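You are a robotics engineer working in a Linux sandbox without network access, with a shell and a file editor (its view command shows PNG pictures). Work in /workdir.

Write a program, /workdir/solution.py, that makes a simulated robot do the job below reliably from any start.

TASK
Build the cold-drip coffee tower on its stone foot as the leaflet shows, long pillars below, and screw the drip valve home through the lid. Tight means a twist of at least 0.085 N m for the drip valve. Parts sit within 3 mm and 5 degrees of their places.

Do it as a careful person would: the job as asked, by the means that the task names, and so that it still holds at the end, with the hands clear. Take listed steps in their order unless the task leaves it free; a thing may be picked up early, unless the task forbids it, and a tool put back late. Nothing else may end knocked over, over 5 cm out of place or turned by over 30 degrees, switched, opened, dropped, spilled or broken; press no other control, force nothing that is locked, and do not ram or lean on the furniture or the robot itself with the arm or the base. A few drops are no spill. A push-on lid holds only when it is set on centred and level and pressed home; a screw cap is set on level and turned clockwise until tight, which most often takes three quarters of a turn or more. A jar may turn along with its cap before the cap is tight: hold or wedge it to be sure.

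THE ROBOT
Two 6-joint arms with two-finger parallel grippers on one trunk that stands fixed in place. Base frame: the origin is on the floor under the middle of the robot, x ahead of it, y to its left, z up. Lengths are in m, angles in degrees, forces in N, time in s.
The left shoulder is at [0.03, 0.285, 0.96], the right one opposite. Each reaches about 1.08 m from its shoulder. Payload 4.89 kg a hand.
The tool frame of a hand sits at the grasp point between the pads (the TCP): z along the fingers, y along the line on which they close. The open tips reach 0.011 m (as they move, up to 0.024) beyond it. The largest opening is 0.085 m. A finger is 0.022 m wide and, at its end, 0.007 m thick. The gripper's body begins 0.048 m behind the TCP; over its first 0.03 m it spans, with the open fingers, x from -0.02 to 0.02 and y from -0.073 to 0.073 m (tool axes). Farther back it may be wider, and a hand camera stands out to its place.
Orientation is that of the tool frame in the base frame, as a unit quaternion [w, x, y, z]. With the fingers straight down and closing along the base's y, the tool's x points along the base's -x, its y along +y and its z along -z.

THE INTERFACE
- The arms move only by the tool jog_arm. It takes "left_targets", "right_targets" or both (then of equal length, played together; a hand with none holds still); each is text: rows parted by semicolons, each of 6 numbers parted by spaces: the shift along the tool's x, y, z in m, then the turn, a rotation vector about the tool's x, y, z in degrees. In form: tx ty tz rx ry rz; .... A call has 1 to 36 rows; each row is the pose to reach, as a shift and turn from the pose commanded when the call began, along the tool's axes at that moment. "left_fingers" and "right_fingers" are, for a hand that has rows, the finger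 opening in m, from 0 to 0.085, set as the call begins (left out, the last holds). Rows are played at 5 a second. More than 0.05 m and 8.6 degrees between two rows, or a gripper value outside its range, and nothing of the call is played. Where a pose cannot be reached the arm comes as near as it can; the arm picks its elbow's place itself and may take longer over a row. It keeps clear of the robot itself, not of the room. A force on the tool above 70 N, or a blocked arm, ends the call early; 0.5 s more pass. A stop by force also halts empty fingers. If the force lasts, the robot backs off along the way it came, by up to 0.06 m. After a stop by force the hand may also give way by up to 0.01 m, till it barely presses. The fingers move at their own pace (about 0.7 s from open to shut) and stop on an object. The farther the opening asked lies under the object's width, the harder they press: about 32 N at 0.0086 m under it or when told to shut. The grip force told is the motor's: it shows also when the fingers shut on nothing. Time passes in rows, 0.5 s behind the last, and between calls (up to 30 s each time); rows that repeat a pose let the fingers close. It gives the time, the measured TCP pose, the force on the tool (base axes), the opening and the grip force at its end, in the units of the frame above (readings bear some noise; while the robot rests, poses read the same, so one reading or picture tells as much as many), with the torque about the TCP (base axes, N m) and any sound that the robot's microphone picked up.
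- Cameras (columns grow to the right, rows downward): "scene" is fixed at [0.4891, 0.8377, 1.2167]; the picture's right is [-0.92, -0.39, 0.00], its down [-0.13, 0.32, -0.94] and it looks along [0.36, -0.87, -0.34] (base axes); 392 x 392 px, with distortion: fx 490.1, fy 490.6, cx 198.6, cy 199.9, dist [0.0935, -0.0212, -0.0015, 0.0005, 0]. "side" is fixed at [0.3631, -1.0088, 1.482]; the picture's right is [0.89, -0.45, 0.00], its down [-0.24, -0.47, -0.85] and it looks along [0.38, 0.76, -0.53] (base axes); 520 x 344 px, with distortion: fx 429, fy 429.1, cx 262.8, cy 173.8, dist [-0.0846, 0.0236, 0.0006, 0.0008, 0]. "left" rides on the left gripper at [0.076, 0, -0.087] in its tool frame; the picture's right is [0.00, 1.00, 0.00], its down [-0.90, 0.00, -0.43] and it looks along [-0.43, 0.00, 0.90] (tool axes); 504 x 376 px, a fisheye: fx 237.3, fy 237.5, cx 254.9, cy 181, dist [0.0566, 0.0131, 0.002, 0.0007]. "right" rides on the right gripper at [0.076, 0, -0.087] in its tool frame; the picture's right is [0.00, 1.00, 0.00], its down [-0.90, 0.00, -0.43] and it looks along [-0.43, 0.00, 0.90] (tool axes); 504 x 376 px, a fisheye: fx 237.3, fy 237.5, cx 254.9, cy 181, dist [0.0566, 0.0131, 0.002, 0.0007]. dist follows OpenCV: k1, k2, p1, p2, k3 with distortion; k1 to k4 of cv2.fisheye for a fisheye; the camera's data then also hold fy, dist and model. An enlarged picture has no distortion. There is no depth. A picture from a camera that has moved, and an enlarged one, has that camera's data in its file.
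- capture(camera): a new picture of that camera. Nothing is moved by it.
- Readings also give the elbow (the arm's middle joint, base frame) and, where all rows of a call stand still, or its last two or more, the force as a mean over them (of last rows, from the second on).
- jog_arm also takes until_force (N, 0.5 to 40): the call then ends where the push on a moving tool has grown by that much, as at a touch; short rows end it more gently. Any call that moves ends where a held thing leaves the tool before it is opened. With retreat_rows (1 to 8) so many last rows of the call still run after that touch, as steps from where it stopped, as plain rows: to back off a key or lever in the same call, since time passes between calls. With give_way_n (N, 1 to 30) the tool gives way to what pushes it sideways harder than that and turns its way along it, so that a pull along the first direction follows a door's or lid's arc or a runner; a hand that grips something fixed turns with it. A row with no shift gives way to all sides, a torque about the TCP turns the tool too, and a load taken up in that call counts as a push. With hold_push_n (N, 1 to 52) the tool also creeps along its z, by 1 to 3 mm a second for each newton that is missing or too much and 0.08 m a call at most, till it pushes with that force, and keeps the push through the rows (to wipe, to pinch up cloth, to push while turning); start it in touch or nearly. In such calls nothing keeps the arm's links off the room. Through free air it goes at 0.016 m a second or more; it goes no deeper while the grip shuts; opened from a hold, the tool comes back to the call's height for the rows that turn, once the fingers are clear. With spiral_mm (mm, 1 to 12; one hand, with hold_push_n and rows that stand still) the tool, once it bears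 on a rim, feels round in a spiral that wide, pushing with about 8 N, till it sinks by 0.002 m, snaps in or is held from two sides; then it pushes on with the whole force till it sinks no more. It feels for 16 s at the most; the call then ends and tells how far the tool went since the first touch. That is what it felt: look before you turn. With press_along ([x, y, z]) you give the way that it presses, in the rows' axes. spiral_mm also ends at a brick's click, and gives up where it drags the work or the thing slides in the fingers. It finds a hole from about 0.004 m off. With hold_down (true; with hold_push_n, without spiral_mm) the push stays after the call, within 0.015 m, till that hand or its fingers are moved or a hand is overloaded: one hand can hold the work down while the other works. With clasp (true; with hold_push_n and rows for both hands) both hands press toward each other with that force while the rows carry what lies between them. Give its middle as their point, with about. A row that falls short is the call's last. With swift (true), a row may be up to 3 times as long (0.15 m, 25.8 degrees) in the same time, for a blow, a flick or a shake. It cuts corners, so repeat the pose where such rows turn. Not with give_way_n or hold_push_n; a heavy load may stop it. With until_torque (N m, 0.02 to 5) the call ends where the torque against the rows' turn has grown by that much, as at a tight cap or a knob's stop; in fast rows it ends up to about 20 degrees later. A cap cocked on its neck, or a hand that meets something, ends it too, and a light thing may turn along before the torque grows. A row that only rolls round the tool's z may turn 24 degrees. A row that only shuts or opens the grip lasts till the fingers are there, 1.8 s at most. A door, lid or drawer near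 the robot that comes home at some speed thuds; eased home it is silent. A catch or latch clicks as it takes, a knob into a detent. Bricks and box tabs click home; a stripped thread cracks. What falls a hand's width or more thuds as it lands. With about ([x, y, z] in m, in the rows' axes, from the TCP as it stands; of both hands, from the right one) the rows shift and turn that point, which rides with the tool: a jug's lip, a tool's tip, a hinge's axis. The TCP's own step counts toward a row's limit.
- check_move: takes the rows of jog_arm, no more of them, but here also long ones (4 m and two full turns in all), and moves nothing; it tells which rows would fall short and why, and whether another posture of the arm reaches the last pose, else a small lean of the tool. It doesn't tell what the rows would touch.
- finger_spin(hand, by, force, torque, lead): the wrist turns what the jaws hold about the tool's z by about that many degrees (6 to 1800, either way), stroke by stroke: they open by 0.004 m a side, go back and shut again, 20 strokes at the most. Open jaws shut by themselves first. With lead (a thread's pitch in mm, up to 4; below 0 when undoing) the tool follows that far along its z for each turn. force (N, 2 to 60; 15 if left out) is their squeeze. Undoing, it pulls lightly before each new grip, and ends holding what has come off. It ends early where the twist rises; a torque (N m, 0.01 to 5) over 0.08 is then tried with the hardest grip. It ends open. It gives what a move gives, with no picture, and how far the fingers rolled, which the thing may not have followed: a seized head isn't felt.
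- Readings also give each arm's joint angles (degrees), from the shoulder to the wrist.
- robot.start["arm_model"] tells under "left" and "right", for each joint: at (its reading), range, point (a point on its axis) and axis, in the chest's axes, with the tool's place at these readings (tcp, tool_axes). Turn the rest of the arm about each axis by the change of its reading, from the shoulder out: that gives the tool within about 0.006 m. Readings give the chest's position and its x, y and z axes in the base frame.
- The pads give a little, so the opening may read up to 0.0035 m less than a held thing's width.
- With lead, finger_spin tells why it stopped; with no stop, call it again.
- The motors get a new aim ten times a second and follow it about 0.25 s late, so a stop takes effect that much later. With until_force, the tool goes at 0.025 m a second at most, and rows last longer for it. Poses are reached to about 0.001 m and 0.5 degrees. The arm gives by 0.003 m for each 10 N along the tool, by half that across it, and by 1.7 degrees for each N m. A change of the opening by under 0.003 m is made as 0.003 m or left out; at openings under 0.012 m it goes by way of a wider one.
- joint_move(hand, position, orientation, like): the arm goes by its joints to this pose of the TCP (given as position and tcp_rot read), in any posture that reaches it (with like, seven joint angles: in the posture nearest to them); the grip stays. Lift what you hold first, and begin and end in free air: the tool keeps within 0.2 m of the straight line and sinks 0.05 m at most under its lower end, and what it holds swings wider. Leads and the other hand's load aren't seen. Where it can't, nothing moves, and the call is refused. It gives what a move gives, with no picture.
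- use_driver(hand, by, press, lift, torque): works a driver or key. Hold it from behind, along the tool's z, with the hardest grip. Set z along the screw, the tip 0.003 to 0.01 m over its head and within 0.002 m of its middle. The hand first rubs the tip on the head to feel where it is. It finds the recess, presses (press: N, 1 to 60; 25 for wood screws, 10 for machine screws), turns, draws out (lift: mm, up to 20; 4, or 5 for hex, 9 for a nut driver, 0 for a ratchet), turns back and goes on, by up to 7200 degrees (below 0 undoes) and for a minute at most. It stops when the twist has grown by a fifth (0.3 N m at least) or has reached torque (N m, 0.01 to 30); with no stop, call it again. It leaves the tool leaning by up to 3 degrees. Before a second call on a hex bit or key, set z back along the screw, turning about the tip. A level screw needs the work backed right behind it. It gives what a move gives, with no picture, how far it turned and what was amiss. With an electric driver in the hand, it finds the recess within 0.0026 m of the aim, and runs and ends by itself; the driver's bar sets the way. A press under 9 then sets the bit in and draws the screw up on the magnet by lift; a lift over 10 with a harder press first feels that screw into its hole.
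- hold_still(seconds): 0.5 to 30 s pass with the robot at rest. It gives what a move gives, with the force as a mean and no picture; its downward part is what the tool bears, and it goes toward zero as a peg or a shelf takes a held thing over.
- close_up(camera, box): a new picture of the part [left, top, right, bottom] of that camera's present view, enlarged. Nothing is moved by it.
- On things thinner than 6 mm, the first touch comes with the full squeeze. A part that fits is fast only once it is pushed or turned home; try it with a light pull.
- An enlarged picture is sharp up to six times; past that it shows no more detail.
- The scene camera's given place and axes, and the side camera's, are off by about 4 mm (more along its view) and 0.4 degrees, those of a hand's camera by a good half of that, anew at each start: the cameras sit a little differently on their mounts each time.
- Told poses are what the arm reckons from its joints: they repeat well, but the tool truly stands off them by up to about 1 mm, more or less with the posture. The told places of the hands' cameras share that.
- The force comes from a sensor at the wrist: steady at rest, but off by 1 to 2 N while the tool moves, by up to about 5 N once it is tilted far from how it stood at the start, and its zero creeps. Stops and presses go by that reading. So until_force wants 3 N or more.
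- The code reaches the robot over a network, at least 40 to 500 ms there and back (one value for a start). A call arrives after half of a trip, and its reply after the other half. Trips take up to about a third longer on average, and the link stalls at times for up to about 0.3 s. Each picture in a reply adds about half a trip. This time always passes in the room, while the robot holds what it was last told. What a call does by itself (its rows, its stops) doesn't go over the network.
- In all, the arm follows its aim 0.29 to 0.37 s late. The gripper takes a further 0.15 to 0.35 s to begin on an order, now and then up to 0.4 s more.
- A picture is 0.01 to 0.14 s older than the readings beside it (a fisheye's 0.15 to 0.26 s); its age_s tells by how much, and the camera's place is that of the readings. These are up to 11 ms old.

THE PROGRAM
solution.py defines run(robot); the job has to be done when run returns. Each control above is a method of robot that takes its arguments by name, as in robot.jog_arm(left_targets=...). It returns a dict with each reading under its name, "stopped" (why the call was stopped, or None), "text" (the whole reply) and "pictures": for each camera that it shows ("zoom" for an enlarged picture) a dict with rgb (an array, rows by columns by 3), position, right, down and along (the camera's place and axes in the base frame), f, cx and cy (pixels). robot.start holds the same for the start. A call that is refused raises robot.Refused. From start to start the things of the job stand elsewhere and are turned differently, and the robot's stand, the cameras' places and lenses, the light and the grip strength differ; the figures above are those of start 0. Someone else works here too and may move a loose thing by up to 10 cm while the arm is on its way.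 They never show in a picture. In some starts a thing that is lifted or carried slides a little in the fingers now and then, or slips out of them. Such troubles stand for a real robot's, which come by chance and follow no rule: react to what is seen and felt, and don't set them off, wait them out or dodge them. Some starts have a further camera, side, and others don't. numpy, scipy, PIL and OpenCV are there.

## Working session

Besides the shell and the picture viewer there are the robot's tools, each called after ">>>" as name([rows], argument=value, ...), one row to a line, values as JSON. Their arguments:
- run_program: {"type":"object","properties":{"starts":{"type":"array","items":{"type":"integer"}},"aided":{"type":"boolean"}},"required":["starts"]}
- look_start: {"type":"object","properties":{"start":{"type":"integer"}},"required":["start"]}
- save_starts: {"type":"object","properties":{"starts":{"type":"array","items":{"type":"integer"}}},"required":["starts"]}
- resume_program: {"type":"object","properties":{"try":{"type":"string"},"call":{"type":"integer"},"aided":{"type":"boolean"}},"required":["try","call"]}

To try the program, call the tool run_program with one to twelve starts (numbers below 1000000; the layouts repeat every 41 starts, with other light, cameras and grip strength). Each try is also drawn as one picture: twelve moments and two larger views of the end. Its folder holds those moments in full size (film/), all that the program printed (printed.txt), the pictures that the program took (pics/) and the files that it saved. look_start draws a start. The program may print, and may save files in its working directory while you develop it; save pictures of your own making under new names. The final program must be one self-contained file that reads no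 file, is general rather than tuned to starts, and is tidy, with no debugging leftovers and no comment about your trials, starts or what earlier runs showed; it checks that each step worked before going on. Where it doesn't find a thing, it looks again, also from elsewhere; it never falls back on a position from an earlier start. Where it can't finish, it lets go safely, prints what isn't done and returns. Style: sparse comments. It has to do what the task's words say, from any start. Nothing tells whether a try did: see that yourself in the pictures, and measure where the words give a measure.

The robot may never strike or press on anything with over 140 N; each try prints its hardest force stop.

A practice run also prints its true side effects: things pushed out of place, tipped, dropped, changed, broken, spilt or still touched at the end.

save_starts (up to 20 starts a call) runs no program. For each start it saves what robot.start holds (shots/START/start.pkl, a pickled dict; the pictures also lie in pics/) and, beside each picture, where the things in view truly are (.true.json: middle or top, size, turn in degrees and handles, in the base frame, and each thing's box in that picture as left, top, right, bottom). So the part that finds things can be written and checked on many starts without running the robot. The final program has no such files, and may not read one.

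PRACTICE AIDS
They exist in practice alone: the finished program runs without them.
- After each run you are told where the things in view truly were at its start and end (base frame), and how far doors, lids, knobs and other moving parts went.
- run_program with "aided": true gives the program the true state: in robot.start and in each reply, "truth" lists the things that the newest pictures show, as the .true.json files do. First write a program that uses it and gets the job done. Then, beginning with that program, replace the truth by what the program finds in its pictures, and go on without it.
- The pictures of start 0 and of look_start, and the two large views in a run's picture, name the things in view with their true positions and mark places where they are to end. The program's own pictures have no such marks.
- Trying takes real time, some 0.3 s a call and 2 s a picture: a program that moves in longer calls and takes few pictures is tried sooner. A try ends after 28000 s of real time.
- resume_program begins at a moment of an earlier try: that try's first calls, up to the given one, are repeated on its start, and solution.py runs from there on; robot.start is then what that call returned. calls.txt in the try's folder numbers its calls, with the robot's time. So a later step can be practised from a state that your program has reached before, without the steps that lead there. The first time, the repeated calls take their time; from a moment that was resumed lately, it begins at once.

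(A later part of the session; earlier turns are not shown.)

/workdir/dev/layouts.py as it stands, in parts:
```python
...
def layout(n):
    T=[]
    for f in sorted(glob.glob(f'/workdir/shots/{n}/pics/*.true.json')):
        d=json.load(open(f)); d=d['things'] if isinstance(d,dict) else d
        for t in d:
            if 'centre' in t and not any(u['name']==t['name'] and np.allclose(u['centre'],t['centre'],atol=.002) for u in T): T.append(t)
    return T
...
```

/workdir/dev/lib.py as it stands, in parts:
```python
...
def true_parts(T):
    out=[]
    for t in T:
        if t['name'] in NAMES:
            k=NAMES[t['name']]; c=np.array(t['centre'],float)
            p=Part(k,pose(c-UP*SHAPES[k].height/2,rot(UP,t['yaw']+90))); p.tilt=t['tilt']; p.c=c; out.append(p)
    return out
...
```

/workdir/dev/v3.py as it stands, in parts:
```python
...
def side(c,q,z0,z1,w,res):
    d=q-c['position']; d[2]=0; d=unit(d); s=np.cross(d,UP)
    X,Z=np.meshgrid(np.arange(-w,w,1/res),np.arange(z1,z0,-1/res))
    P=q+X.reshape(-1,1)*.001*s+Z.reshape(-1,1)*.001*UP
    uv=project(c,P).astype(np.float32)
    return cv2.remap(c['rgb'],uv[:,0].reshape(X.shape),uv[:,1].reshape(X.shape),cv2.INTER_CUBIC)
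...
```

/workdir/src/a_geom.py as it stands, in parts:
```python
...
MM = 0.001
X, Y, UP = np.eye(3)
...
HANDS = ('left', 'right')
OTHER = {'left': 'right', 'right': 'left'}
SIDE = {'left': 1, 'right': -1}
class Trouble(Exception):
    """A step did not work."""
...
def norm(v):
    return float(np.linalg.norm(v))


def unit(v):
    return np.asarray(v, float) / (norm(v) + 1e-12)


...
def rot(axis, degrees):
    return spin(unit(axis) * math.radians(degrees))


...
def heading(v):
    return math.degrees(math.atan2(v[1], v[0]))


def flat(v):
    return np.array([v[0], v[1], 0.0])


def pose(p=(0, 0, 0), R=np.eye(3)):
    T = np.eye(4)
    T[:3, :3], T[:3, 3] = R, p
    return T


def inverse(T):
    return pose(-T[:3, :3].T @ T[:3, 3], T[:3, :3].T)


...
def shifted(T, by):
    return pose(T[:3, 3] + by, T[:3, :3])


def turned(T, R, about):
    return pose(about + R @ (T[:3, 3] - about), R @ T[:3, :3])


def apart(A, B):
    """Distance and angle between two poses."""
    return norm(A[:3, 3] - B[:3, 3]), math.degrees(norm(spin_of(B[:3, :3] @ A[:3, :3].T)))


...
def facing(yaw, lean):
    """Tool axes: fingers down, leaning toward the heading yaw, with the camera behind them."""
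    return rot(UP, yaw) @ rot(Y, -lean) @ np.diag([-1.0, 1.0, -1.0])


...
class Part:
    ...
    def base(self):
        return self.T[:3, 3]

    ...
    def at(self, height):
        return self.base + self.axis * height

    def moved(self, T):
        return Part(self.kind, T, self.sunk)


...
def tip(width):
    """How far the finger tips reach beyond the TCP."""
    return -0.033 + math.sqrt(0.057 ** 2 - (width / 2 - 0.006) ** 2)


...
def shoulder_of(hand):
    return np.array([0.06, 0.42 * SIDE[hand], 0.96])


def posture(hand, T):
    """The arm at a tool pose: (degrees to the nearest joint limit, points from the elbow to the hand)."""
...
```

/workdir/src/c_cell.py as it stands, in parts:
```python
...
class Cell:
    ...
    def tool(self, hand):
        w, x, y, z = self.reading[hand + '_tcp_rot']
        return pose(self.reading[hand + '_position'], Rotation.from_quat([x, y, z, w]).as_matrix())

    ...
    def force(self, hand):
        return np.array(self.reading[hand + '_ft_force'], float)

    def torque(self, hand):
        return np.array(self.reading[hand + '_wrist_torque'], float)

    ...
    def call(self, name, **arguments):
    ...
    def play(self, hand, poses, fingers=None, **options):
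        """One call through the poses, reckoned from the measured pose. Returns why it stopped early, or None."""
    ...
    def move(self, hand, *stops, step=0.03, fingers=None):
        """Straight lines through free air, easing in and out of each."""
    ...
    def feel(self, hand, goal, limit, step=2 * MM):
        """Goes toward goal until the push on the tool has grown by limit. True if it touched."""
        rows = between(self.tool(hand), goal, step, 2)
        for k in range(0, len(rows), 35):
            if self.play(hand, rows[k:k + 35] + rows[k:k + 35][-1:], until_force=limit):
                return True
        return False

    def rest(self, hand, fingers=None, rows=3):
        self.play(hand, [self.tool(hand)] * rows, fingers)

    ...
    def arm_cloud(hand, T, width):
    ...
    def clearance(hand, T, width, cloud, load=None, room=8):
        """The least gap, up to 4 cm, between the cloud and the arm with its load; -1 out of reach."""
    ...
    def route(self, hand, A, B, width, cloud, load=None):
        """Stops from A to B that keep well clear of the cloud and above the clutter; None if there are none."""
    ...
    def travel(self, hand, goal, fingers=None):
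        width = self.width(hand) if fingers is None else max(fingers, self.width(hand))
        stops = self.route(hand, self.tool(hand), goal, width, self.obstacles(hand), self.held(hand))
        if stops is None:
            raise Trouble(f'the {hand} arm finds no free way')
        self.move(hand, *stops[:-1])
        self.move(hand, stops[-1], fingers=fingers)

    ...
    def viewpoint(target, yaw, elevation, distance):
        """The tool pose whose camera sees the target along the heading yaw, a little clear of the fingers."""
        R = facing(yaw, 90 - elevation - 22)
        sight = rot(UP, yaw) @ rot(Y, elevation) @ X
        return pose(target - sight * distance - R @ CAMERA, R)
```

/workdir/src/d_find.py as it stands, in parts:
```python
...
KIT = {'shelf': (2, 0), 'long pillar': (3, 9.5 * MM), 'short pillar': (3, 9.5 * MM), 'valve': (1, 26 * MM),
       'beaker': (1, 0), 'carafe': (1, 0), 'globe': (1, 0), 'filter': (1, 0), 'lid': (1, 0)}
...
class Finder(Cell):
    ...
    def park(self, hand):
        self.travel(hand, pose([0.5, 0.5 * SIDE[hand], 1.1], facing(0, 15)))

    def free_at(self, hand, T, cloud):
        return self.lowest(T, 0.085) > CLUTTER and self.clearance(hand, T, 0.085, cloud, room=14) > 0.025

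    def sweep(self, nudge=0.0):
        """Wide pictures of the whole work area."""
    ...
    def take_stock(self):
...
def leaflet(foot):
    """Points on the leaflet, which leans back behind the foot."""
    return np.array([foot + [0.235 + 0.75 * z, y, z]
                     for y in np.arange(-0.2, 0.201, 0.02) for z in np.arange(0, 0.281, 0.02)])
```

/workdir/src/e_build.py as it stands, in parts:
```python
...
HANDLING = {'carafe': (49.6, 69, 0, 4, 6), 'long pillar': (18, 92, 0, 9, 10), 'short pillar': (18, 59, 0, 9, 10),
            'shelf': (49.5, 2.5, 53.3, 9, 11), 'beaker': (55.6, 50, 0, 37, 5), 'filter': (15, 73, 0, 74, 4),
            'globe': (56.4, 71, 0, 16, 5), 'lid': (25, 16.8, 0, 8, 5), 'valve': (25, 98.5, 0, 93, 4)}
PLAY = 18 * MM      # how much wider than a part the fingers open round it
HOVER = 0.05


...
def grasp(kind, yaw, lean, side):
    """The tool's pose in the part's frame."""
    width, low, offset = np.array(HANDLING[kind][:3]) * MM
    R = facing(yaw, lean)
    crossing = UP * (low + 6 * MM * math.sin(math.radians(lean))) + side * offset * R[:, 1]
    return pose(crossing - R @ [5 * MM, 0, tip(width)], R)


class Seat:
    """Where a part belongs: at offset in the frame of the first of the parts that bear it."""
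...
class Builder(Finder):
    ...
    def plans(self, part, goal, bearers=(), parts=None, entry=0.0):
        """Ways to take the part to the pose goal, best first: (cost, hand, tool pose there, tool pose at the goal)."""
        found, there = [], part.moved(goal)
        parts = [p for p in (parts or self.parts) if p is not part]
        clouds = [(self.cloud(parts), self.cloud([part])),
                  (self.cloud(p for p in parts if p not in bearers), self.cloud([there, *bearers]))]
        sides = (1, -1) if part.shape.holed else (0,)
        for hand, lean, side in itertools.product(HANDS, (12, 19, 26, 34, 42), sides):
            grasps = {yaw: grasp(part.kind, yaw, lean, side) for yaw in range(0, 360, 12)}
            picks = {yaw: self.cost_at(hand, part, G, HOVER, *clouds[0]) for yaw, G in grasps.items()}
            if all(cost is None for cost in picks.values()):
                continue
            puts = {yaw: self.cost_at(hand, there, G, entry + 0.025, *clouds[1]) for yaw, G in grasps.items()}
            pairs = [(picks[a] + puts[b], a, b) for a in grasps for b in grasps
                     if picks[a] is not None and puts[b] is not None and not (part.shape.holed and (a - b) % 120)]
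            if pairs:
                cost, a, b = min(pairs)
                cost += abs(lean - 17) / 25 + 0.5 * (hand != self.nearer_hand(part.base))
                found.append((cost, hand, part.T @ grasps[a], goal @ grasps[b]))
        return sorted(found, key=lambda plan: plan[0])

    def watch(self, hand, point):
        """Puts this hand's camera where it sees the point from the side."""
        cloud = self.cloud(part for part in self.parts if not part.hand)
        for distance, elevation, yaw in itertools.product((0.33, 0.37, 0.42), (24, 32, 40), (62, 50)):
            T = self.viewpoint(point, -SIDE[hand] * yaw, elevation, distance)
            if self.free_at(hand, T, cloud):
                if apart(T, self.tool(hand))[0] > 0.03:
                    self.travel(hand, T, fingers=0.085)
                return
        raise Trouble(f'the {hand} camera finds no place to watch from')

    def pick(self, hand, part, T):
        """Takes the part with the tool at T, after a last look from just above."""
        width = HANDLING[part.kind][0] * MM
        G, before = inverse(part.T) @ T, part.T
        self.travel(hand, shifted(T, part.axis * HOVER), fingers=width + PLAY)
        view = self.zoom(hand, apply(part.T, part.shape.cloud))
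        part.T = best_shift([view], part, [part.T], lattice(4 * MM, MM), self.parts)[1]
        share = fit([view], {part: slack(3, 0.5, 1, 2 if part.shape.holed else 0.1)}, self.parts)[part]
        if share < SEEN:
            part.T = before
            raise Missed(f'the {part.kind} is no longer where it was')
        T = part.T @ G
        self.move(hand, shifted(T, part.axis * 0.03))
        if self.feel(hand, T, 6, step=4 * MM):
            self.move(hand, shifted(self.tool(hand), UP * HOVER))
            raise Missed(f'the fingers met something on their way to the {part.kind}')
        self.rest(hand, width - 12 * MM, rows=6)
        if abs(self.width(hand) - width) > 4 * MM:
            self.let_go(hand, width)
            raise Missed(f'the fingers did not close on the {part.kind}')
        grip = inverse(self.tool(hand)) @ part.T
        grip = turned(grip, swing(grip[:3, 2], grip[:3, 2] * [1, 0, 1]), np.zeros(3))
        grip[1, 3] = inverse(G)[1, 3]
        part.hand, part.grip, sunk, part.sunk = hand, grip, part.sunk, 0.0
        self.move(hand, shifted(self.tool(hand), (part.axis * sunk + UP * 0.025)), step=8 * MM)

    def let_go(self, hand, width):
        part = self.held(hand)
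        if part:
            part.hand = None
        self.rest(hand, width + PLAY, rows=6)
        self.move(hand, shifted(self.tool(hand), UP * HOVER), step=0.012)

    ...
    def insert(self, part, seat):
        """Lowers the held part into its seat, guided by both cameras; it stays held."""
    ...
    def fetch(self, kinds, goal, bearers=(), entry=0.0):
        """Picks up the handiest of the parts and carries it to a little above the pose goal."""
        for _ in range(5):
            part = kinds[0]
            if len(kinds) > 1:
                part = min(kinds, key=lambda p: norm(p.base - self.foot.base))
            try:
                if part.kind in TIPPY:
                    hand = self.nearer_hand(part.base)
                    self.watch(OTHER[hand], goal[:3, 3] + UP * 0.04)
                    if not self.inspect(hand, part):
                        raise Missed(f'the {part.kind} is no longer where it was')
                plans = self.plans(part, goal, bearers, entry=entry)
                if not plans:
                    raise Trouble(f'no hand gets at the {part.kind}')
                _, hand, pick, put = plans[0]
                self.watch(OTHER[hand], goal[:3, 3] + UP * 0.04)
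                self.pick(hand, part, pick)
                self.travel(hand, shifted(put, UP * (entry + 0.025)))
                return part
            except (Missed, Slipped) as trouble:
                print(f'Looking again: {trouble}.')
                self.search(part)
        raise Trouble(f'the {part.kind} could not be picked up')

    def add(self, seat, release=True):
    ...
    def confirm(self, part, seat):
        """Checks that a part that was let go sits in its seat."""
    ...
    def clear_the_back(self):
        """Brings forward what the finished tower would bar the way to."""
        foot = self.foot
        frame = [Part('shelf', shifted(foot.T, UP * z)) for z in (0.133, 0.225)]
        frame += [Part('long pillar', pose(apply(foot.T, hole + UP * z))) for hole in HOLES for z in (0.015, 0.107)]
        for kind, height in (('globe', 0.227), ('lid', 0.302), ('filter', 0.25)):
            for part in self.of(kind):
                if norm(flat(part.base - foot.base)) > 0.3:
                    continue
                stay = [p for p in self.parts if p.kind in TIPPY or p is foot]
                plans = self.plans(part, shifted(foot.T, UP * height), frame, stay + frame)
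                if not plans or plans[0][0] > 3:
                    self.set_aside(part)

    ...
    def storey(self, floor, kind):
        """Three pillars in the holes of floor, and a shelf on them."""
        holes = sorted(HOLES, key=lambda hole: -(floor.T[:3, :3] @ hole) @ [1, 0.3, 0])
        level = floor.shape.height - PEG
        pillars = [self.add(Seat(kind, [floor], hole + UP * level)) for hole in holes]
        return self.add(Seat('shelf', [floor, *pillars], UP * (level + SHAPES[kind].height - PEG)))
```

```bash
cd /workdir; cat runs/022*/printed.txt | sed 's/ shelf z0.883 yaw-90  shelf z0.976 yaw-90//; s/be lid z1.057//' | cut -c1-200
```

```text
   #374 stop: stopped in row 1 (left hand): the held thing left the tool; the commanded pose is now the measured one | F(-0.4 1.4 -0.8)
# 379 end 900 (-28.1 -10.9) (-2.9 2.5 0.3) (-0.9 0.1 9.0) 0.0245 0.0707 8
     globe z1.010 yaw165  yaw115  valve z1.029 yaw-63
# 388 end 990 (-6.2 -23.1) (-2.4 2.4 1.7) (-1.0 0.1 8.6) 0.024 0.0704 8
     globe z1.010 yaw165  yaw115  valve z1.029 yaw-153
   #397 stop: stopped in row 17 (right hand): the torque grew by the amount asked; the commanded pose is now the measured on | F(-1.4 0.9 -0.4)
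# 397 end 1071 (-102.5 -132.2) (-0.6 1.0 -0.4) (-2.2 0.2 8.9) 0.024 0.0704 8
     globe z1.010 yaw165  yaw115  valve z1.029 yaw127
  released (-90.4 -101.0)
  shut (-6.6 -5.3)
# 414 2.7 (101.5 99.2) (-0.1 1.5 0.3) (-2.1 0.6 8.8) 0.0248   globe z1.010 yaw165  yaw114  valve z1.029 yaw124
# 420 5.6 (104.1 113.8) (-0.5 1.9 -0.4) (-1.8 0.5 8.9) 0.0248   globe z1.010 yaw165  yaw114  valve z1.029 yaw121
# 426 8.6 (164.0 136.9) (0.7 0.8 0.3) (-2.8 2.2 7.0) 0.0248   globe z1.010 yaw165  yaw114  valve z1.029 yaw118
# 432 11.7 (146.8 144.0) (0.1 0.8 0.0) (-2.9 1.9 6.9) 0.0248   globe z1.010 yaw165  yaw114  valve z1.029 yaw115
  released (139.3 130.7)
  shut (19.6 29.2)
# 444 14.4 (290.3 291.5) (-1.1 1.6 0.2) (-1.5 0.8 9.0) 0.0248   globe z1.010 yaw165  yaw114  valve z1.029 yaw113
# 450 17.5 (254.3 254.8) (-1.5 1.1 0.0) (-1.7 0.7 9.1) 0.0248   globe z1.010 yaw165  yaw114  valve z1.029 yaw113
# 456 20.3 (184.3 185.8) (0.4 1.0 0.5) (-4.5 1.2 7.0) 0.0248   globe z1.010 yaw165  yaw114  valve z1.029 yaw113
# 462 23.3 (159.9 178.7) (-0.3 1.8 -0.3) (-1.9 1.1 8.8) 0.0248   globe z1.010 yaw165  yaw114  valve z1.029 yaw113
  released (154.9 161.1)
  shut (14.2 -4.3)
# 474 26.6 (150.3 122.0) (1.0 1.5 0.2) (-4.2 0.7 8.7) 0.0248   globe z1.010 yaw165  yaw114  valve z1.029 yaw113
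# 480 29.7 (78.7 87.9) (0.3 1.6 0.2) (-4.4 0.8 8.6) 0.0245   globe z1.010 yaw165  yaw114  valve z1.029 yaw113
# 486 32.9 (94.1 90.4) (0.1 0.9 0.2) (-3.7 0.9 8.9) 0.0245   globe z1.010 yaw165  yaw114  valve z1.029 yaw113
# 492 35.7 (149.5 144.1) (0.0 0.7 -0.6) (-3.7 0.9 9.2) 0.024   globe z1.010 yaw165  yaw114  valve z1.029 yaw113
  released (213.2 211.3)
  shut (3.9 11.9)
# 504 38.2 (260.2 259.8) (-0.5 1.3 -0.1) (-3.1 0.6 8.9) 0.0245   globe z1.010 yaw165  yaw114  valve z1.029 yaw113
# 510 41.4 (327.6 323.8) (-1.5 1.2 0.1) (-1.1 1.0 9.2) 0.0248   globe z1.010 yaw165  yaw114  valve z1.029 yaw113
# 516 44.4 (246.3 266.7) (-1.0 0.8 -0.2) (-1.6 1.0 8.9) 0.0248   globe z1.010 yaw165  yaw114  valve z1.029 yaw113
# 522 47.2 (252.2 226.6) (0.3 0.9 -0.2) (-2.4 0.9 9.0) 0.0248   globe z1.010 yaw165  yaw114  valve z1.029 yaw113
  released (166.4 163.2)
  shut (9.0 33.9)
# 534 50.6 (161.7 205.7) (-0.4 1.8 2.4) (-2.0 0.5 8.6) 0.0248   globe z1.010 yaw165  yaw114  valve z1.029 yaw113
# 540 53.4 (140.9 166.4) (-0.4 0.9 0.4) (-2.3 0.8 8.7) 0.0248   globe z1.010 yaw165  yaw114  valve z1.029 yaw113
# 546 56.5 (93.4 126.2) (0.4 1.8 -0.6) (-2.4 0.6 9.1) 0.0248   globe z1.010 yaw165  yaw114  valve z1.029 yaw113
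# 552 59.4 (70.1 96.3) (2.2 1.8 2.4) (-4.5 0.5 8.1) 0.0248   globe z1.010 yaw165  yaw114  valve z1.029 yaw113
  released (107.0 101.7)
  shut (22.2 11.8)
# 564 62.7 (70.7 94.8) (0.2 1.6 0.0) (-3.2 0.6 8.7) 0.0245   globe z1.010 yaw165  yaw114  valve z1.029 yaw113
# 570 65.5 (218.5 203.2) (0.9 0.9 -0.3) (-3.1 1.1 8.6) 0.024   globe z1.010 yaw165  yaw114  valve z1.029 yaw113
# 576 68.4 (262.1 243.1) (-0.7 0.8 0.3) (-2.6 1.2 8.6) 0.0245   globe z1.010 yaw165  yaw114  valve z1.029 yaw113
# 582 71.2 (350.6 312.9) (0.2 0.2 0.5) (-2.6 1.2 8.8) 0.0245   globe z1.010 yaw165  yaw114  valve z1.029 yaw113
  released (187.8 205.8)
  shut (-12.5 -1.1)
# 597 3.0 (95.5 132.2) (-0.2 1.5 2.8) (-2.3 0.5 8.5) 0.0245   globe z1.010 yaw165  yaw114  valve z1.029 yaw113
# 603 5.4 (158.6 215.0) (-0.2 2.3 3.5) (-2.5 0.3 8.8) 0.024   globe z1.010 yaw165  yaw114  valve z1.029 yaw113
# 609 8.3 (271.4 282.0) (0.1 1.3 0.5) (-2.5 0.6 8.9) 0.0245   globe z1.010 yaw165  yaw114  valve z1.029 yaw113
# 615 11.2 (253.4 278.0) (0.8 1.1 0.0) (-4.1 1.0 8.8) 0.0245   globe z1.010 yaw164  yaw114  valve z1.029 yaw113
  released (287.0 291.7)
  shut (16.1 19.4)
# 627 14.6 (264.9 272.3) (1.0 1.8 -0.1) (-4.3 1.0 7.0) 0.0248   globe z1.010 yaw165  yaw114  valve z1.029 yaw113
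# 633 17.5 (180.0 212.3) (-1.1 1.1 -0.3) (-1.7 1.6 8.7) 0.0248   globe z1.010 yaw165  yaw114  valve z1.029 yaw113
# 639 20.6 (152.7 160.9) (0.4 1.3 -0.2) (-4.0 0.9 7.1) 0.0248   globe z1.010 yaw165  yaw114  valve z1.029 yaw113
# 645 23.5 (163.2 178.6) (0.4 1.1 0.6) (-3.9 1.1 7.0) 0.0248   globe z1.010 yaw165  yaw114  valve z1.029 yaw113
  released (164.2 160.5)
  shut (12.9 -2.9)
# 657 26.4 (126.2 135.9) (0.0 2.0 0.2) (-2.9 0.7 9.0) 0.0248   globe z1.010 yaw165  yaw114  valve z1.029 yaw113
# 663 29.7 (62.5 102.0) (0.4 1.7 0.3) (-4.4 0.7 7.0) 0.0245   globe z1.010 yaw165  yaw114  valve z1.029 yaw113
# 669 32.6 (88.5 88.2) (0.4 1.0 0.3) (-3.7 1.3 7.1) 0.0245   globe z1.010 yaw165  yaw114  valve z1.029 yaw113
# 675 35.7 (191.6 219.6) (1.5 0.5 0.3) (-4.2 1.4 6.8) 0.024   globe z1.010 yaw165  yaw114  valve z1.029 yaw113
  released (169.8 196.5)
  shut (1.2 10.3)
# 687 38.4 (352.2 334.6) (-0.9 0.3 0.2) (-1.8 1.2 8.9) 0.0245   globe z1.010 yaw165  yaw114  valve z1.029 yaw113
# 693 41.4 (237.5 223.4) (0.3 0.9 0.1) (-2.6 1.0 8.6) 0.0248   globe z1.010 yaw164  yaw114  valve z1.029 yaw113
# 699 44.4 (211.1 226.6) (0.1 1.3 -0.1) (-2.5 1.1 8.8) 0.0248   globe z1.010 yaw164  yaw114  valve z1.029 yaw113
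# 705 47.7 (211.2 212.8) (-0.4 1.0 0.3) (-2.5 0.7 9.0) 0.0248   globe z1.010 yaw164  yaw114  valve z1.029 yaw113
```

```bash
cd /workdir; cat > src/f_valve.py <<'EOF'


# ---------------------------------------------------------------- the valve, and the whole job

SNUG, TIGHT = 0.09, 0.16    # N m: where the run-down stops, and how far the valve is then tightened
KNOB_OPEN, KNOB_SHUT = 0.04, 0.012
SADDLE = 0.064              # the opening at which the fingers rest on the globe's shoulders


class Job(Builder):
    def strokes(self, hand, home):
        """Tool poses on the valve's knob over the widest clockwise stroke that the arm can make."""
        ahead, best = heading(home - shoulder_of(hand)), []
        cloud = self.cloud(part for part in self.parts if part.kind not in ('valve', 'lid'))
        for lean in (19, 26, 33):
            poses = [pose(home) @ grasp('valve', ahead + a, lean, 0) for a in range(45, -46, -5)]
            usable = [self.clearance(hand, T, KNOB_OPEN, cloud, room=16) > 5 * MM for T in poses]
            runs = itertools.groupby(zip(poses, usable), lambda pair: pair[1])
            best = max([best, *([T for T, _ in run] for good, run in runs if good)], key=len)
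            if len(best) >= 16:
                break
        if len(best) < 7:
            raise Trouble('the arm cannot turn the valve')
        return best

    def saddle(self, hand, globe, strokes):
        """Tool poses clear of the other hand's strokes: just over the globe's shoulders, and drawn back from there."""
        swept = np.vstack([self.arm_cloud(OTHER[hand], T, KNOB_OPEN) for T in strokes[::2] + strokes[-1:]])
        tower = self.cloud(part for part in self.parts if part.kind not in ('globe', 'lid', 'valve'))
        options = []
        for yaw, lean in itertools.product(range(20, 101, 5), (68, 74, 80, 86)):
            R = facing(-SIDE[hand] * yaw, lean)
            T = pose(globe.at(71 * MM) - R @ [11 * MM, 0, tip(SADDLE) - 10 * MM], R)
            back = shifted(T, -0.09 * unit(flat(R[:, 2])))
            gap = min(self.clearance(hand, P, 0.085, cloud, room=14)
                      for P, cloud in ((T, swept), (back, swept), (shifted(T, -7 * MM * UP), tower), (back, tower)))
            options.append((gap, T, back))
        gap, T, back = max(options, key=lambda option: option[0])
        if gap < 4 * MM:
            raise Trouble('the other hand cannot get at the globe')
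        return T, back

    def bear_down(self, hand, saddle):
        """Presses the globe onto its shelf, so that it cannot turn with the valve."""
        for _ in range(3):
            self.move(hand, saddle, step=0.012)
            self.rest(hand, SADDLE, rows=4)
            self.feel(hand, shifted(saddle, -0.012 * UP), 3)
            down = [round(float(v), 3) for v in -self.tool(hand)[2, :3]]
            self.play(hand, [self.tool(hand)] * 8, hold_push_n=8, press_along=down, hold_down=True)
            if self.bears(hand, saddle):
                return
        raise Trouble('the globe cannot be held')

    def bears(self, hand, saddle):
        return self.force(hand)[2] > 4 and saddle[2, 3] - self.tool(hand)[2, 3] < 0.014

    def twist(self, hand, point):
        """The torque that the hand feels about the upright through point."""
        readings = []
        for _ in range(2):
            self.call('hold_still', seconds=0.5)
            readings.append(self.torque(hand) + np.cross(self.tool(hand)[:3, 3] - point, self.force(hand)))
        return np.mean(readings, axis=0)[2]

    def tighten(self, hand, home, end):
        """Turns on in small steps, at most to the pose end. Returns the twist once it is tight, else None."""
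        self.rest(hand, KNOB_OPEN, rows=4)
        while apart(self.tool(hand), end)[1] > 3:
            twist = unloaded = self.twist(hand, home)
            self.rest(hand, KNOB_SHUT, rows=5)
            while twist - unloaded < TIGHT + 0.01 and apart(self.tool(hand), end)[1] > 3:
                self.play(hand, [turned(self.tool(hand), rot(UP, -2.5), home)] * 3)
                twist = self.twist(hand, home)
            # The sensor's zero creeps, so only the drop on letting go counts.
            self.rest(hand, KNOB_OPEN, rows=4)
            twist -= self.twist(hand, home)
            if twist > TIGHT:
                return twist
        return None

    def screw(self, valve, lid, globe):
        """Screws the held valve home while the other hand holds the globe. Returns the twist that it took."""
        hand, helper = valve.hand, OTHER[valve.hand]
        home = np.array([*valve.base[:2], lid.at(26 * MM)[2] - 96.8 * MM])
        strokes = self.strokes(hand, home)
        saddle, back = self.saddle(helper, globe, strokes)
        valve.hand = None
        self.rest(hand, KNOB_OPEN, rows=5)
        self.move(hand, strokes[0])
        self.travel(helper, back, fingers=0.085)
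        twist, turn = None, 0.0
        try:
            while twist is None and turn < 2200:
                if not self.bears(helper, saddle) or not turn:
                    self.bear_down(helper, saddle)
                self.rest(hand, KNOB_OPEN)
                self.move(hand, strokes[0])
                self.rest(hand, KNOB_SHUT, rows=5)
                if 'torque' in (self.play(hand, strokes[1:], until_torque=SNUG) or ''):
                    twist = self.tighten(hand, home, strokes[-1])
                turn += max(5, apart(self.tool(hand), strokes[0])[1])
        finally:
            self.rest(hand, KNOB_OPEN, rows=4)
            self.move(helper, saddle, step=0.005)
            self.rest(helper, 0.085, rows=4)
            self.move(helper, back, step=0.015)
            self.let_go(hand, 0.025)
        if twist is None:
            raise Trouble('the valve does not come tight')
        self.watch(helper, lid.base)
        self.confirm(valve, Seat('valve', [lid, globe], UP * -70 * MM))
        return twist

    def build(self):
        self.take_stock()
        self.clear_the_back()
        self.add(Seat('carafe', [self.foot], UP * 20 * MM))
        lower = self.storey(self.foot, 'long pillar')
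        beaker = self.add(Seat('beaker', [lower], UP * -18 * MM))
        self.add(Seat('filter', [beaker, lower], UP * 4 * MM))
        upper = self.storey(lower, 'short pillar')
        globe = self.add(Seat('globe', [upper], UP * 2 * MM))
        lid = self.add(Seat('lid', [globe, upper], UP * 75 * MM))
        valve = self.add(Seat('valve', [lid, globe], UP * -67 * MM), release=False)
        twist = self.screw(valve, lid, globe)
        for hand in HANDS:
            self.park(hand)
        print(f'The tower stands, and the valve is tight at {twist:.2f} N m.')


def run(robot):
    Job(robot).build()
EOF
cat dev/layouts.py dev/lib.py; sed -n '/clear_the_back/,$p' runs/019_start7/printed.txt | tail -5; tail -22 runs/019_start7/printed.txt | cut -c1-200; python3 - <<'EOF'
import sys; sys.path.insert(0,'dev')
from layouts import layout
for n in range(40):
    L=layout(n)
    print(n,' | '.join('%s %.2f %.2f t%s'%(t['name'].split()[-1][:5],t['centre'][0],t['centre'][1],t['tilt']) for t in L if t['name'] in('tower foot','water globe','globe lid','coffee carafe','ring shelf','stemmed filter')))
EOF
```

```text
import json,glob,pickle,numpy as np
def layout(n):
    T=[]
    for f in sorted(glob.glob(f'/workdir/shots/{n}/pics/*.true.json')):
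        d=json.load(open(f)); d=d['things'] if isinstance(d,dict) else d
        for t in d:
            if 'centre' in t and not any(u['name']==t['name'] and np.allclose(u['centre'],t['centre'],atol=.002) for u in T): T.append(t)
    return T
if __name__=='__main__':
    for n in range(40):
        T=layout(n); s=''
        for nm,a in (('tower foot','F'),('coffee carafe','C'),('ring shelf','S'),('water globe','G'),('globe lid','L'),('stemmed filter','Fi')):
            for t in T:
                if t['name']==nm: s+=f" {a}{t['centre'][0]*100:.0f},{t['centre'][1]*100:.0f}"+(f"/{t['tilt']:.0f}" if t['tilt']>1 else '')
        print(n,len(T),s, set(t['name'] for t in T)-{'tower foot','coffee carafe','ring shelf','water globe','globe lid','stemmed filter','long pillar','short pillar','grounds beaker','drip valve'} if n<2 else '')
import glob,pickle,sys,time
for f in sorted(glob.glob('/workdir/src/[a-z]_*.py')): exec(compile(open(f).read(),f,'exec'))
NAMES={'tower foot':'foot','ring shelf':'shelf','coffee carafe':'carafe','grounds beaker':'beaker','stemmed filter':'filter','water globe':'globe','globe lid':'lid','drip valve':'valve','long pillar':'long pillar','short pillar':'short pillar'}
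def true_parts(T):
    out=[]
    for t in T:
        if t['name'] in NAMES:
            k=NAMES[t['name']]; c=np.array(t['centre'],float)
            p=Part(k,pose(c-UP*SHAPES[k].height/2,rot(UP,t['yaw']+90))); p.tilt=t['tilt']; p.c=c; out.append(p)
    return out
def overlay(view,parts,scene=(),z=2,flip=True):
    im=cv2.resize(view.rgb,None,fx=z,fy=z,interpolation=cv2.INTER_CUBIC)
    for p in parts:
        _,px,n,_,w=view.edges(p,scene)
        for (u,v),ww in zip(px,w): cv2.circle(im,(int((u+.5)*z*8-4),int((v+.5)*z*8-4)),8,(255,0,255) if ww>.45 else (0,120,255),-1,cv2.LINE_AA,3)
    return im[::-1,::-1] if flip else im
def sheet(ims,n,name='/tmp/a.png',s=1):
    H=max(i.shape[0] for i in ims);W=max(i.shape[1] for i in ims)
    S=np.zeros((H*((len(ims)+n-1)//n),W*n,3),np.uint8)
    for k,i in enumerate(ims): S[k//n*H:k//n*H+i.shape[0],k%n*W:k%n*W+i.shape[1]]=i
    if s!=1: S=cv2.resize(S,None,fx=s,fy=s,interpolation=cv2.INTER_AREA)
    cv2.imwrite(name,S[...,::-1])
def revive(d):
    v=View.__new__(View); v.__dict__.update(d); v.maps={}
    v.image=cv2.transform(np.log(v.rgb.astype(np.float32)+25),COLOUR); return v
#303 t=589 cpu=54 pick left globe yaw -55 lean 33 room 33
   #306 pick globe q=0.57 at(989.5 32.6 747.6) moved(-0.4 0.6 0.1) err(-1.3 1.4 1.4) tilt 14.4/15 
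Traceback (most recent call last):
  File "solution.py", line 1242, in run
    Builder(robot).build()
    ~~~~~~~~~~~~~~~~~~~~^^
  File "solution.py", line 1236, in build
    globe = self.add(Seat('globe', [upper], UP * 2 * MM))
  File "solution.py", line 1288, in g
    return f(self,*a,**k)
  File "solution.py", line 1175, in add
    part = self.fetch(loose, seat.T, seat.bearers, seat.entry)
  File "solution.py", line 1166, in fetch
    self.travel(hand, shifted(put, UP * (entry + 0.025)))
    ~~~~~~~~~~~^^^^^^^^^^^^^^^^^^^^^^^^^^^^^^^^^^^^^^^^^^
  File "solution.py", line 754, in travel
    raise Trouble(f'the {hand} arm finds no free way')
<run_path>.Trouble: the left arm finds no free way
0 foot 0.83 -0.13 t0 | shelf 0.83 0.08 t0 | shelf 1.02 0.24 t0 | caraf 0.80 0.28 t0 | filte 0.79 -0.41 t0 | globe 1.00 0.01 t0 | lid 1.01 -0.39 t0
1 foot 0.79 0.02 t0 | shelf 0.77 0.25 t0 | shelf 0.94 0.41 t0 | caraf 0.79 0.41 t0 | filte 0.94 -0.35 t16 | globe 0.94 0.21 t0 | lid 0.81 -0.38 t0
2 foot 0.79 -0.08 t0 | shelf 0.78 0.14 t0 | shelf 0.91 0.28 t0 | caraf 0.78 0.28 t0 | filte 0.86 -0.45 t0 | globe 0.95 -0.02 t0 | lid 0.97 -0.46 t0
3 foot 0.83 0.02 t0 | shelf 0.83 0.23 t0 | shelf 0.98 0.43 t0 | caraf 0.77 0.37 t0 | filte 0.81 -0.30 t0 | globe 1.00 0.12 t14 | lid 0.98 -0.34 t18
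4 foot 0.79 -0.08 t0 | shelf 0.78 0.13 t0 | shelf 0.92 0.26 t0 | caraf 0.77 0.27 t0 | filte 0.74 -0.35 t0 | globe 0.95 0.02 t12 | lid 0.96 -0.34 t0
5 foot 0.79 -0.03 t0 | shelf 0.77 0.18 t0 | shelf 0.96 0.37 t0 | caraf 0.76 0.34 t0 | filte 0.97 -0.26 t0 | globe 0.95 0.05 t0 | lid 0.92 -0.40 t0
6 foot 0.79 -0.13 t0 | shelf 0.79 0.10 t0 | shelf 0.93 0.23 t0 | caraf 0.72 0.27 t0 | filte 0.81 -0.49 t0 | globe 0.95 -0.16 t0 | lid 0.91 -0.52 t0
7 foot 0.83 -0.08 t0 | shelf 0.82 0.14 t0 | shelf 0.97 0.26 t0 | caraf 0.82 0.33 t0 | filte 1.02 -0.34 t0 | globe 0.99 0.02 t15 | lid 0.97 -0.45 t0
8 foot 0.79 0.07 t0 | shelf 0.78 0.28 t0 | shelf 0.92 0.41 t0 | caraf 0.73 0.45 t0 | filte 0.74 -0.20 t0 | globe 0.95 0.15 t0 | lid 0.97 -0.16 t0
9 foot 0.79 -0.03 t0 | shelf 0.77 0.19 t0 | shelf 0.91 0.32 t0 | caraf 0.72 0.34 t0 | filte 0.72 -0.34 t0 | globe 0.94 -0.03 t0 | lid 0.86 -0.44 t0
10 foot 0.79 0.02 t0 | shelf 0.77 0.24 t0 | shelf 0.88 0.41 t0 | caraf 0.71 0.39 t0 | filte 0.97 -0.18 t0 | globe 0.94 0.20 t0 | lid 0.97 -0.37 t0
11 foot 0.79 0.02 t0 | shelf 0.78 0.23 t0 | shelf 0.95 0.43 t0 | caraf 0.74 0.42 t0 | filte 0.96 -0.22 t0 | globe 0.95 0.08 t0 | lid 0.84 -0.39 t0
12 foot 0.79 -0.03 t0 | shelf 0.78 0.18 t0 | shelf 0.90 0.37 t0 | caraf 0.71 0.37 t0 | filte 0.94 -0.44 t15 | globe 0.95 0.12 t0 | lid 0.96 -0.24 t0
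13 foot 0.79 -0.03 t0 | shelf 0.77 0.17 t0 | shelf 0.91 0.30 t0 | caraf 0.76 0.37 t0 | filte 0.74 -0.30 t0 | globe 0.94 0.14 t0 | lid 0.95 -0.35 t0
14 foot 0.79 -0.03 t0 | shelf 0.78 0.18 t0 | shelf 0.94 0.38 t0 | caraf 0.75 0.33 t0 | filte 0.74 -0.30 t0 | globe 0.95 0.10 t0 | lid 0.89 -0.41 t0
15 foot 0.79 -0.03 t0 | shelf 0.78 0.18 t0 | shelf 0.92 0.31 t0 | caraf 0.75 0.31 t0 | filte 0.85 -0.42 t0 | globe 0.97 0.07 t14 | lid 0.96 -0.29 t0
16 foot 0.79 -0.03 t0 | shelf 0.78 0.18 t0 | shelf 0.92 0.31 t0 | caraf 0.76 0.37 t0 | filte 0.75 -0.34 t0 | globe 0.95 -0.08 t0 | lid 0.96 -0.34 t0
17 foot 0.79 -0.08 t0 | shelf 0.78 0.15 t0 | shelf 0.92 0.28 t0 | caraf 0.76 0.31 t0 | filte 0.97 -0.43 t0 | globe 0.93 0.07 t0 | lid 0.85 -0.47 t0
18 foot 0.79 -0.03 t0 | shelf 0.77 0.17 t0 | shelf 0.90 0.30 t0 | caraf 0.76 0.34 t0 | filte 0.78 -0.34 t0 | globe 0.94 0.14 t0 | lid 0.91 -0.42 t0
19 foot 0.79 -0.03 t0 | shelf 0.77 0.20 t0 | shelf 0.92 0.32 t0 | caraf 0.77 0.37 t0 | filte 0.74 -0.34 t0 | globe 0.96 0.07 t0 | lid 0.94 -0.43 t11
20 foot 0.79 -0.08 t0 | shelf 0.77 0.14 t0 | shelf 0.93 0.32 t0 | caraf 0.75 0.30 t0 | filte 0.74 -0.35 t0 | globe 0.94 0.10 t0 | lid 0.97 -0.38 t0
21 foot 0.79 0.02 t0 | shelf 0.78 0.23 t0 | shelf 0.92 0.36 t0 | caraf 0.75 0.40 t0 | filte 0.84 -0.36 t0 | globe 0.95 0.04 t0 | lid 0.94 -0.34 t13
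22 foot 0.83 -0.03 t0 | shelf 0.83 0.17 t0 | shelf 0.95 0.38 t0 | caraf 0.77 0.35 t0 | filte 0.84 -0.40 t0 | globe 1.00 0.15 t0 | lid 0.94 -0.42 t0
23 foot 0.79 0.07 t0 | shelf 0.78 0.28 t0 | shelf 0.92 0.41 t0 | caraf 0.76 0.47 t0 | filte 0.74 -0.20 t0 | globe 0.95 0.17 t12 | lid 0.82 -0.33 t0
24 foot 0.79 -0.03 t0 | shelf 0.79 0.17 t0 | shelf 0.92 0.31 t0 | caraf 0.75 0.37 t0 | filte 0.75 -0.35 t0 | globe 0.95 -0.03 t0 | lid 1.05 -0.40 t0
25 foot 0.79 -0.03 t0 | shelf 0.77 0.18 t0 | shelf 0.95 0.32 t0 | caraf 0.79 0.38 t0 | filte 0.74 -0.30 t0 | globe 0.95 0.06 t0 | lid 0.80 -0.43 t0
26 foot 0.79 -0.03 t0 | shelf 0.78 0.18 t0 | shelf 0.91 0.36 t0 | caraf 0.74 0.37 t0 | filte 0.94 -0.42 t19 | globe 0.95 0.09 t0 | lid 0.85 -0.41 t0
27 foot 0.79 -0.08 t0 | shelf 0.78 0.13 t0 | shelf 0.90 0.32 t0 | caraf 0.75 0.29 t0 | filte 0.97 -0.28 t0 | globe 0.93 0.09 t0 | lid 0.97 -0.42 t0
28 foot 0.79 -0.08 t0 | shelf 0.78 0.13 t0 | shelf 0.92 0.33 t0 | caraf 0.72 0.31 t0 | filte 0.95 -0.32 t0 | globe 0.92 0.11 t0 | lid 0.93 -0.45 t20
29 foot 0.79 -0.03 t0 | shelf 0.78 0.18 t0 | shelf 0.92 0.31 t0 | caraf 0.72 0.38 t0 | filte 0.74 -0.30 t0 | globe 0.95 0.00 t0 | lid 0.89 -0.41 t0
30 foot 0.83 -0.08 t0 | shelf 0.83 0.16 t0 | shelf 0.97 0.29 t0 | caraf 0.76 0.32 t0 | filte 1.01 -0.34 t0 | globe 1.00 -0.06 t0 | lid 0.98 -0.48 t13
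31 foot 0.79 -0.03 t0 | shelf 0.79 0.17 t0 | shelf 0.92 0.31 t0 | caraf 0.75 0.31 t0 | filte 0.94 -0.40 t16 | globe 0.94 -0.05 t0 | lid 0.82 -0.44 t0
32 foot 0.79 0.02 t0 | shelf 0.78 0.23 t0 | shelf 0.92 0.36 t0 | caraf 0.76 0.43 t0 | filte 0.79 -0.33 t0 | globe 0.94 0.05 t0 | lid 0.97 -0.27 t0
33 foot 0.79 0.02 t0 | shelf 0.78 0.23 t0 | shelf 0.96 0.42 t0 | caraf 0.78 0.41 t0 | filte 0.72 -0.29 t0 | globe 0.94 0.12 t11 | lid 0.97 -0.31 t0
34 foot 0.83 -0.03 t0 | shelf 0.83 0.18 t0 | shelf 0.97 0.31 t0 | caraf 0.77 0.36 t0 | filte 1.02 -0.30 t0 | globe 0.99 0.16 t0 | lid 0.88 -0.41 t0
35 foot 0.79 0.02 t0 | shelf 0.79 0.22 t0 | shelf 0.92 0.35 t0 | caraf 0.72 0.41 t0 | filte 0.74 -0.26 t0 | globe 0.94 0.06 t0 | lid 0.88 -0.38 t0
36 foot 0.79 0.02 t0 | shelf 0.78 0.25 t0 | shelf 0.91 0.40 t0 | caraf 0.71 0.42 t0 | filte 0.74 -0.26 t0 | globe 0.95 0.19 t0 | lid 0.94 -0.36 t12
37 foot 0.79 -0.08 t0 | shelf 0.78 0.12 t0 | shelf 0.92 0.26 t0 | caraf 0.71 0.30 t0 | filte 0.74 -0.35 t0 | globe 0.95 -0.10 t0 | lid 0.97 -0.40 t0
38 foot 0.79 0.07 t0 | shelf 0.78 0.29 t0 | shelf 0.92 0.43 t0 | caraf 0.78 0.46 t0 | filte 0.76 -0.24 t0 | globe 0.95 0.06 t0 | lid 0.95 -0.24 t0
39 foot 0.79 -0.13 t0 | shelf 0.78 0.08 t0 | shelf 0.92 0.21 t0 | caraf 0.75 0.24 t0 | filte 0.81 -0.49 t0 | globe 0.95 -0.12 t0 | lid 0.91 -0.53 t0
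```

```bash
cd /workdir; python3 - <<'EOF'
import re
s=open('src/e_build.py').read()
old=s[s.index("    def watch(self, hand, point):"):s.index("    def pick(self, hand, part, T):")]
new='''    def lookout(self, hand, point, parts):
        """The tool pose from which this hand's camera sees the point from the side."""
        cloud = self.cloud(part for part in parts if not part.hand)
        for distance, elevation, yaw in itertools.product((0.33, 0.37, 0.42), (24, 32, 40), (62, 50)):
            T = self.viewpoint(point, -SIDE[hand] * yaw, elevation, distance)
            if self.free_at(hand, T, cloud):
                return T
        raise Trouble(f'the {hand} camera finds no place to watch from')

    def watch(self, hand, point):
        T = self.lookout(hand, point, self.parts)
        if apart(T, self.tool(hand))[0] > 0.03:
            self.travel(hand, T, fingers=0.085)

    def plan(self, part, goal, bearers=(), parts=None, entry=0.0):
        """The best of the plans whose carry has a free way, or None."""
        parts, width = parts or self.parts, HANDLING[part.kind][0] * MM
        for cost, hand, pick, put in self.plans(part, goal, bearers, parts, entry)[:8]:
            load = part.moved(part.T)
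            load.grip = inverse(pick) @ part.T
            cloud = np.vstack([self.cloud(p for p in parts if p is not part),
                               self.arm_cloud(OTHER[hand], self.lookout(OTHER[hand], goal[:3, 3] + GAZE, parts), 0.085)])
            if self.route(hand, shifted(pick, UP * (part.sunk + LIFT)), shifted(put, UP * (entry + LIFT)), width, cloud, load):
                return cost, hand, pick, put
        return None

'''
s=s.replace(old,new)
s=s.replace("HOVER = 0.05\n","HOVER, LIFT = 0.05, 0.025\nGAZE = 0.04 * UP    # where the watching camera looks, from a seat\n")
s=s.replace("entry + 0.025, *clouds[1]","entry + LIFT, *clouds[1]").replace("UP * 0.025)), step=8 * MM)","UP * LIFT)), step=8 * MM)")
s=s.replace('''                plans = self.plans(part, goal, bearers, entry=entry)
                if not plans:
                    raise Trouble(f'no hand gets at the {part.kind}')
                _, hand, pick, put = plans[0]
''','''                plan = self.plan(part, goal, bearers, entry=entry)
                if not plan:
                    raise Trouble(f'no hand gets at the {part.kind}')
                _, hand, pick, put = plan
''').replace("goal[:3, 3] + UP * 0.04","goal[:3, 3] + GAZE").replace("UP * (entry + 0.025)","UP * (entry + LIFT)")
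s=s.replace('''                plans = self.plans(part, shifted(foot.T, UP * height), frame, stay + frame)
                if not plans or plans[0][0] > 3:''','''                plan = self.plan(part, shifted(foot.T, UP * height), frame, stay + frame, HANDLING[kind][3] * MM)
                if not plan or plan[0] > 3:''')
open('src/e_build.py','w').write(s)
EOF
cat > dev/sim.py <<'EOF'
"""kinematic dry run of the planner on true layouts"""
import sys,traceback; sys.path.insert(0,'/workdir/dev')
exec(open('/workdir/dev/lib.py').read())
from layouts import layout
def fit(views,spreads,*a,**k): return {p:.7 for p in spreads}
def best_shift(views,part,*a,**k): return .5,part.T
class R:
    class Refused(Exception): pass
class Sim(Job):
    def __init__(s,n,seed=0,verbose=False):
        R.start=pickle.load(open(f'/workdir/shots/{n%40}/start.pkl','rb')); Job.__init__(s,R)
        s.T={h:Job.tool(s,h) for h in HANDS}; s.w={h:.085 for h in HANDS}; s.n=n; s.rng=np.random.default_rng(seed+n*100); s.seed=seed
        s.log=[]; s.calls=0; s.rows=0; s.worst=(1,''); s.verbose=verbose; s.room=99
    def tool(s,h): return s.T[h]
    def width(s,h): return s.w[h]
    def zoom(s,*a): return None
    def wide(s,*a): return None
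    def call(s,*a,**k): pass
    def bears(s,*a): return True
    def refine(s,*a,**k): return .7
    def glance(s,*a): return None
    def tighten(s,*a): return .2
    def play(s,h,poses,fingers=None,**o):
        s.calls+=1; s.rows+=len(poses); prev=s.T[h]
        assert len(poses)<=36
        for T in poses:
            d,a=apart(prev,T); assert d<.0501 and a<8.61,(d,a); prev=T
            s.room=min(s.room,posture(h,T)[0])
        s.T[h]=poses[-1]
        if fingers is not None:
            s.w[h]=fingers
            if sys._getframe(2).f_code.co_name in('pick','grab') and sys._getframe(1).f_code.co_name=='rest': s.w[h]=fingers+.012
        for p in s.parts:
            if p.hand: p.T=s.T[p.hand]@p.grip
        if 'until_torque' in o: return 'torque'
    def take_stock(s):
        L=true_parts(layout(s.n%40)); s.foot=next(p for p in L if p.kind=='foot')
        if s.seed: s.foot.T=turned(s.foot.T,rot(UP,s.rng.uniform(-8,8)),s.foot.base)
        for p in L:
            p.sunk=KIT.get(p.kind,(0,0))[1]
            if p.tilt>2: p.T=turned(p.T,rot(rot(UP,s.rng.uniform(0,360))@X,p.tilt),p.middle)
            if p.kind=='shelf' and s.seed: p.T=turned(p.T,rot(UP,s.rng.uniform(0,360)),p.base)
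        s.parts=[s.foot]+[p for p in L if p is not s.foot]; s.fixtures=leaflet(s.foot.base)
        if s.seed>1:
            for _ in range(100):
                p=s.rng.choice([p for p in s.parts[1:] if not p.sunk]); T=shifted(p.T,rot(UP,s.rng.uniform(0,360))@X*s.rng.uniform(.04,.1)); q=p.moved(T)
                if q.base[0]<1.08 and all(norm(flat(o.middle-q.middle))>o.shape.radius+q.shape.radius+.015 for o in s.parts if o is not p): p.T=T; s.log.append('moved '+p.kind+str(q.base[:2].round(2))); break
        parts,s.parts=s.parts,[]; s.sweep(); s.parts=parts
        for h in HANDS[::-1]:
            s.park(OTHER[h]); s.travel(h,s.viewpoint(s.foot.middle,heading(s.foot.base-shoulder_of(h))-SIDE[h]*50,40,.34))
    def plan(s,part,*a,**k):
        r=Job.plan(s,part,*a,**k)
        if r and r[0]>2.5 or s.verbose: s.log.append('%s %s'%(part.kind,r and '%.1f%s'%(r[0],r[1][0])))
        return r
    def set_aside(s,p,*a): s.log.append('ASIDE '+p.kind); return Job.set_aside(s,p,*a)
def one(a):
    import io,contextlib
    n,seed=a; s=Sim(n,seed); t=time.process_time(); res='ok'
    try:
        with contextlib.redirect_stdout(io.StringIO()): s.build()
    except Exception as e: res='FAIL %r at %s'%(e,[f.name for f in traceback.extract_tb(e.__traceback__)][1:])
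    return '%d/%d %s built %d cpu %.0f rows %d room %.0f %s'%(n,seed,res,len(s.built),time.process_time()-t,s.rows,s.room,s.log)
if __name__=='__main__':
    import multiprocessing as mp
    seed=int(sys.argv[1]); ns=[int(a) for a in sys.argv[2:]] or range(40)
    with mp.Pool(2) as P:
        for r in P.imap(one,[(n,seed) for n in ns]): print(r,flush=True)
EOF
export OMP_NUM_THREADS=1 OPENBLAS_NUM_THREADS=1; time python3 dev/sim.py 0 7 29
```

```text
7/0 FAIL TypeError("'NoneType' object is not subscriptable") at ['build', 'add', 'fetch', 'pick', 'travel', 'route', 'free', 'clearance'] built 11 cpu 15 rows 1595 room 33 []
29/0 ok built 14 cpu 24 rows 2252 room 32 []
real	0m25.118s
user	0m39.677s
sys	0m0.513s
```

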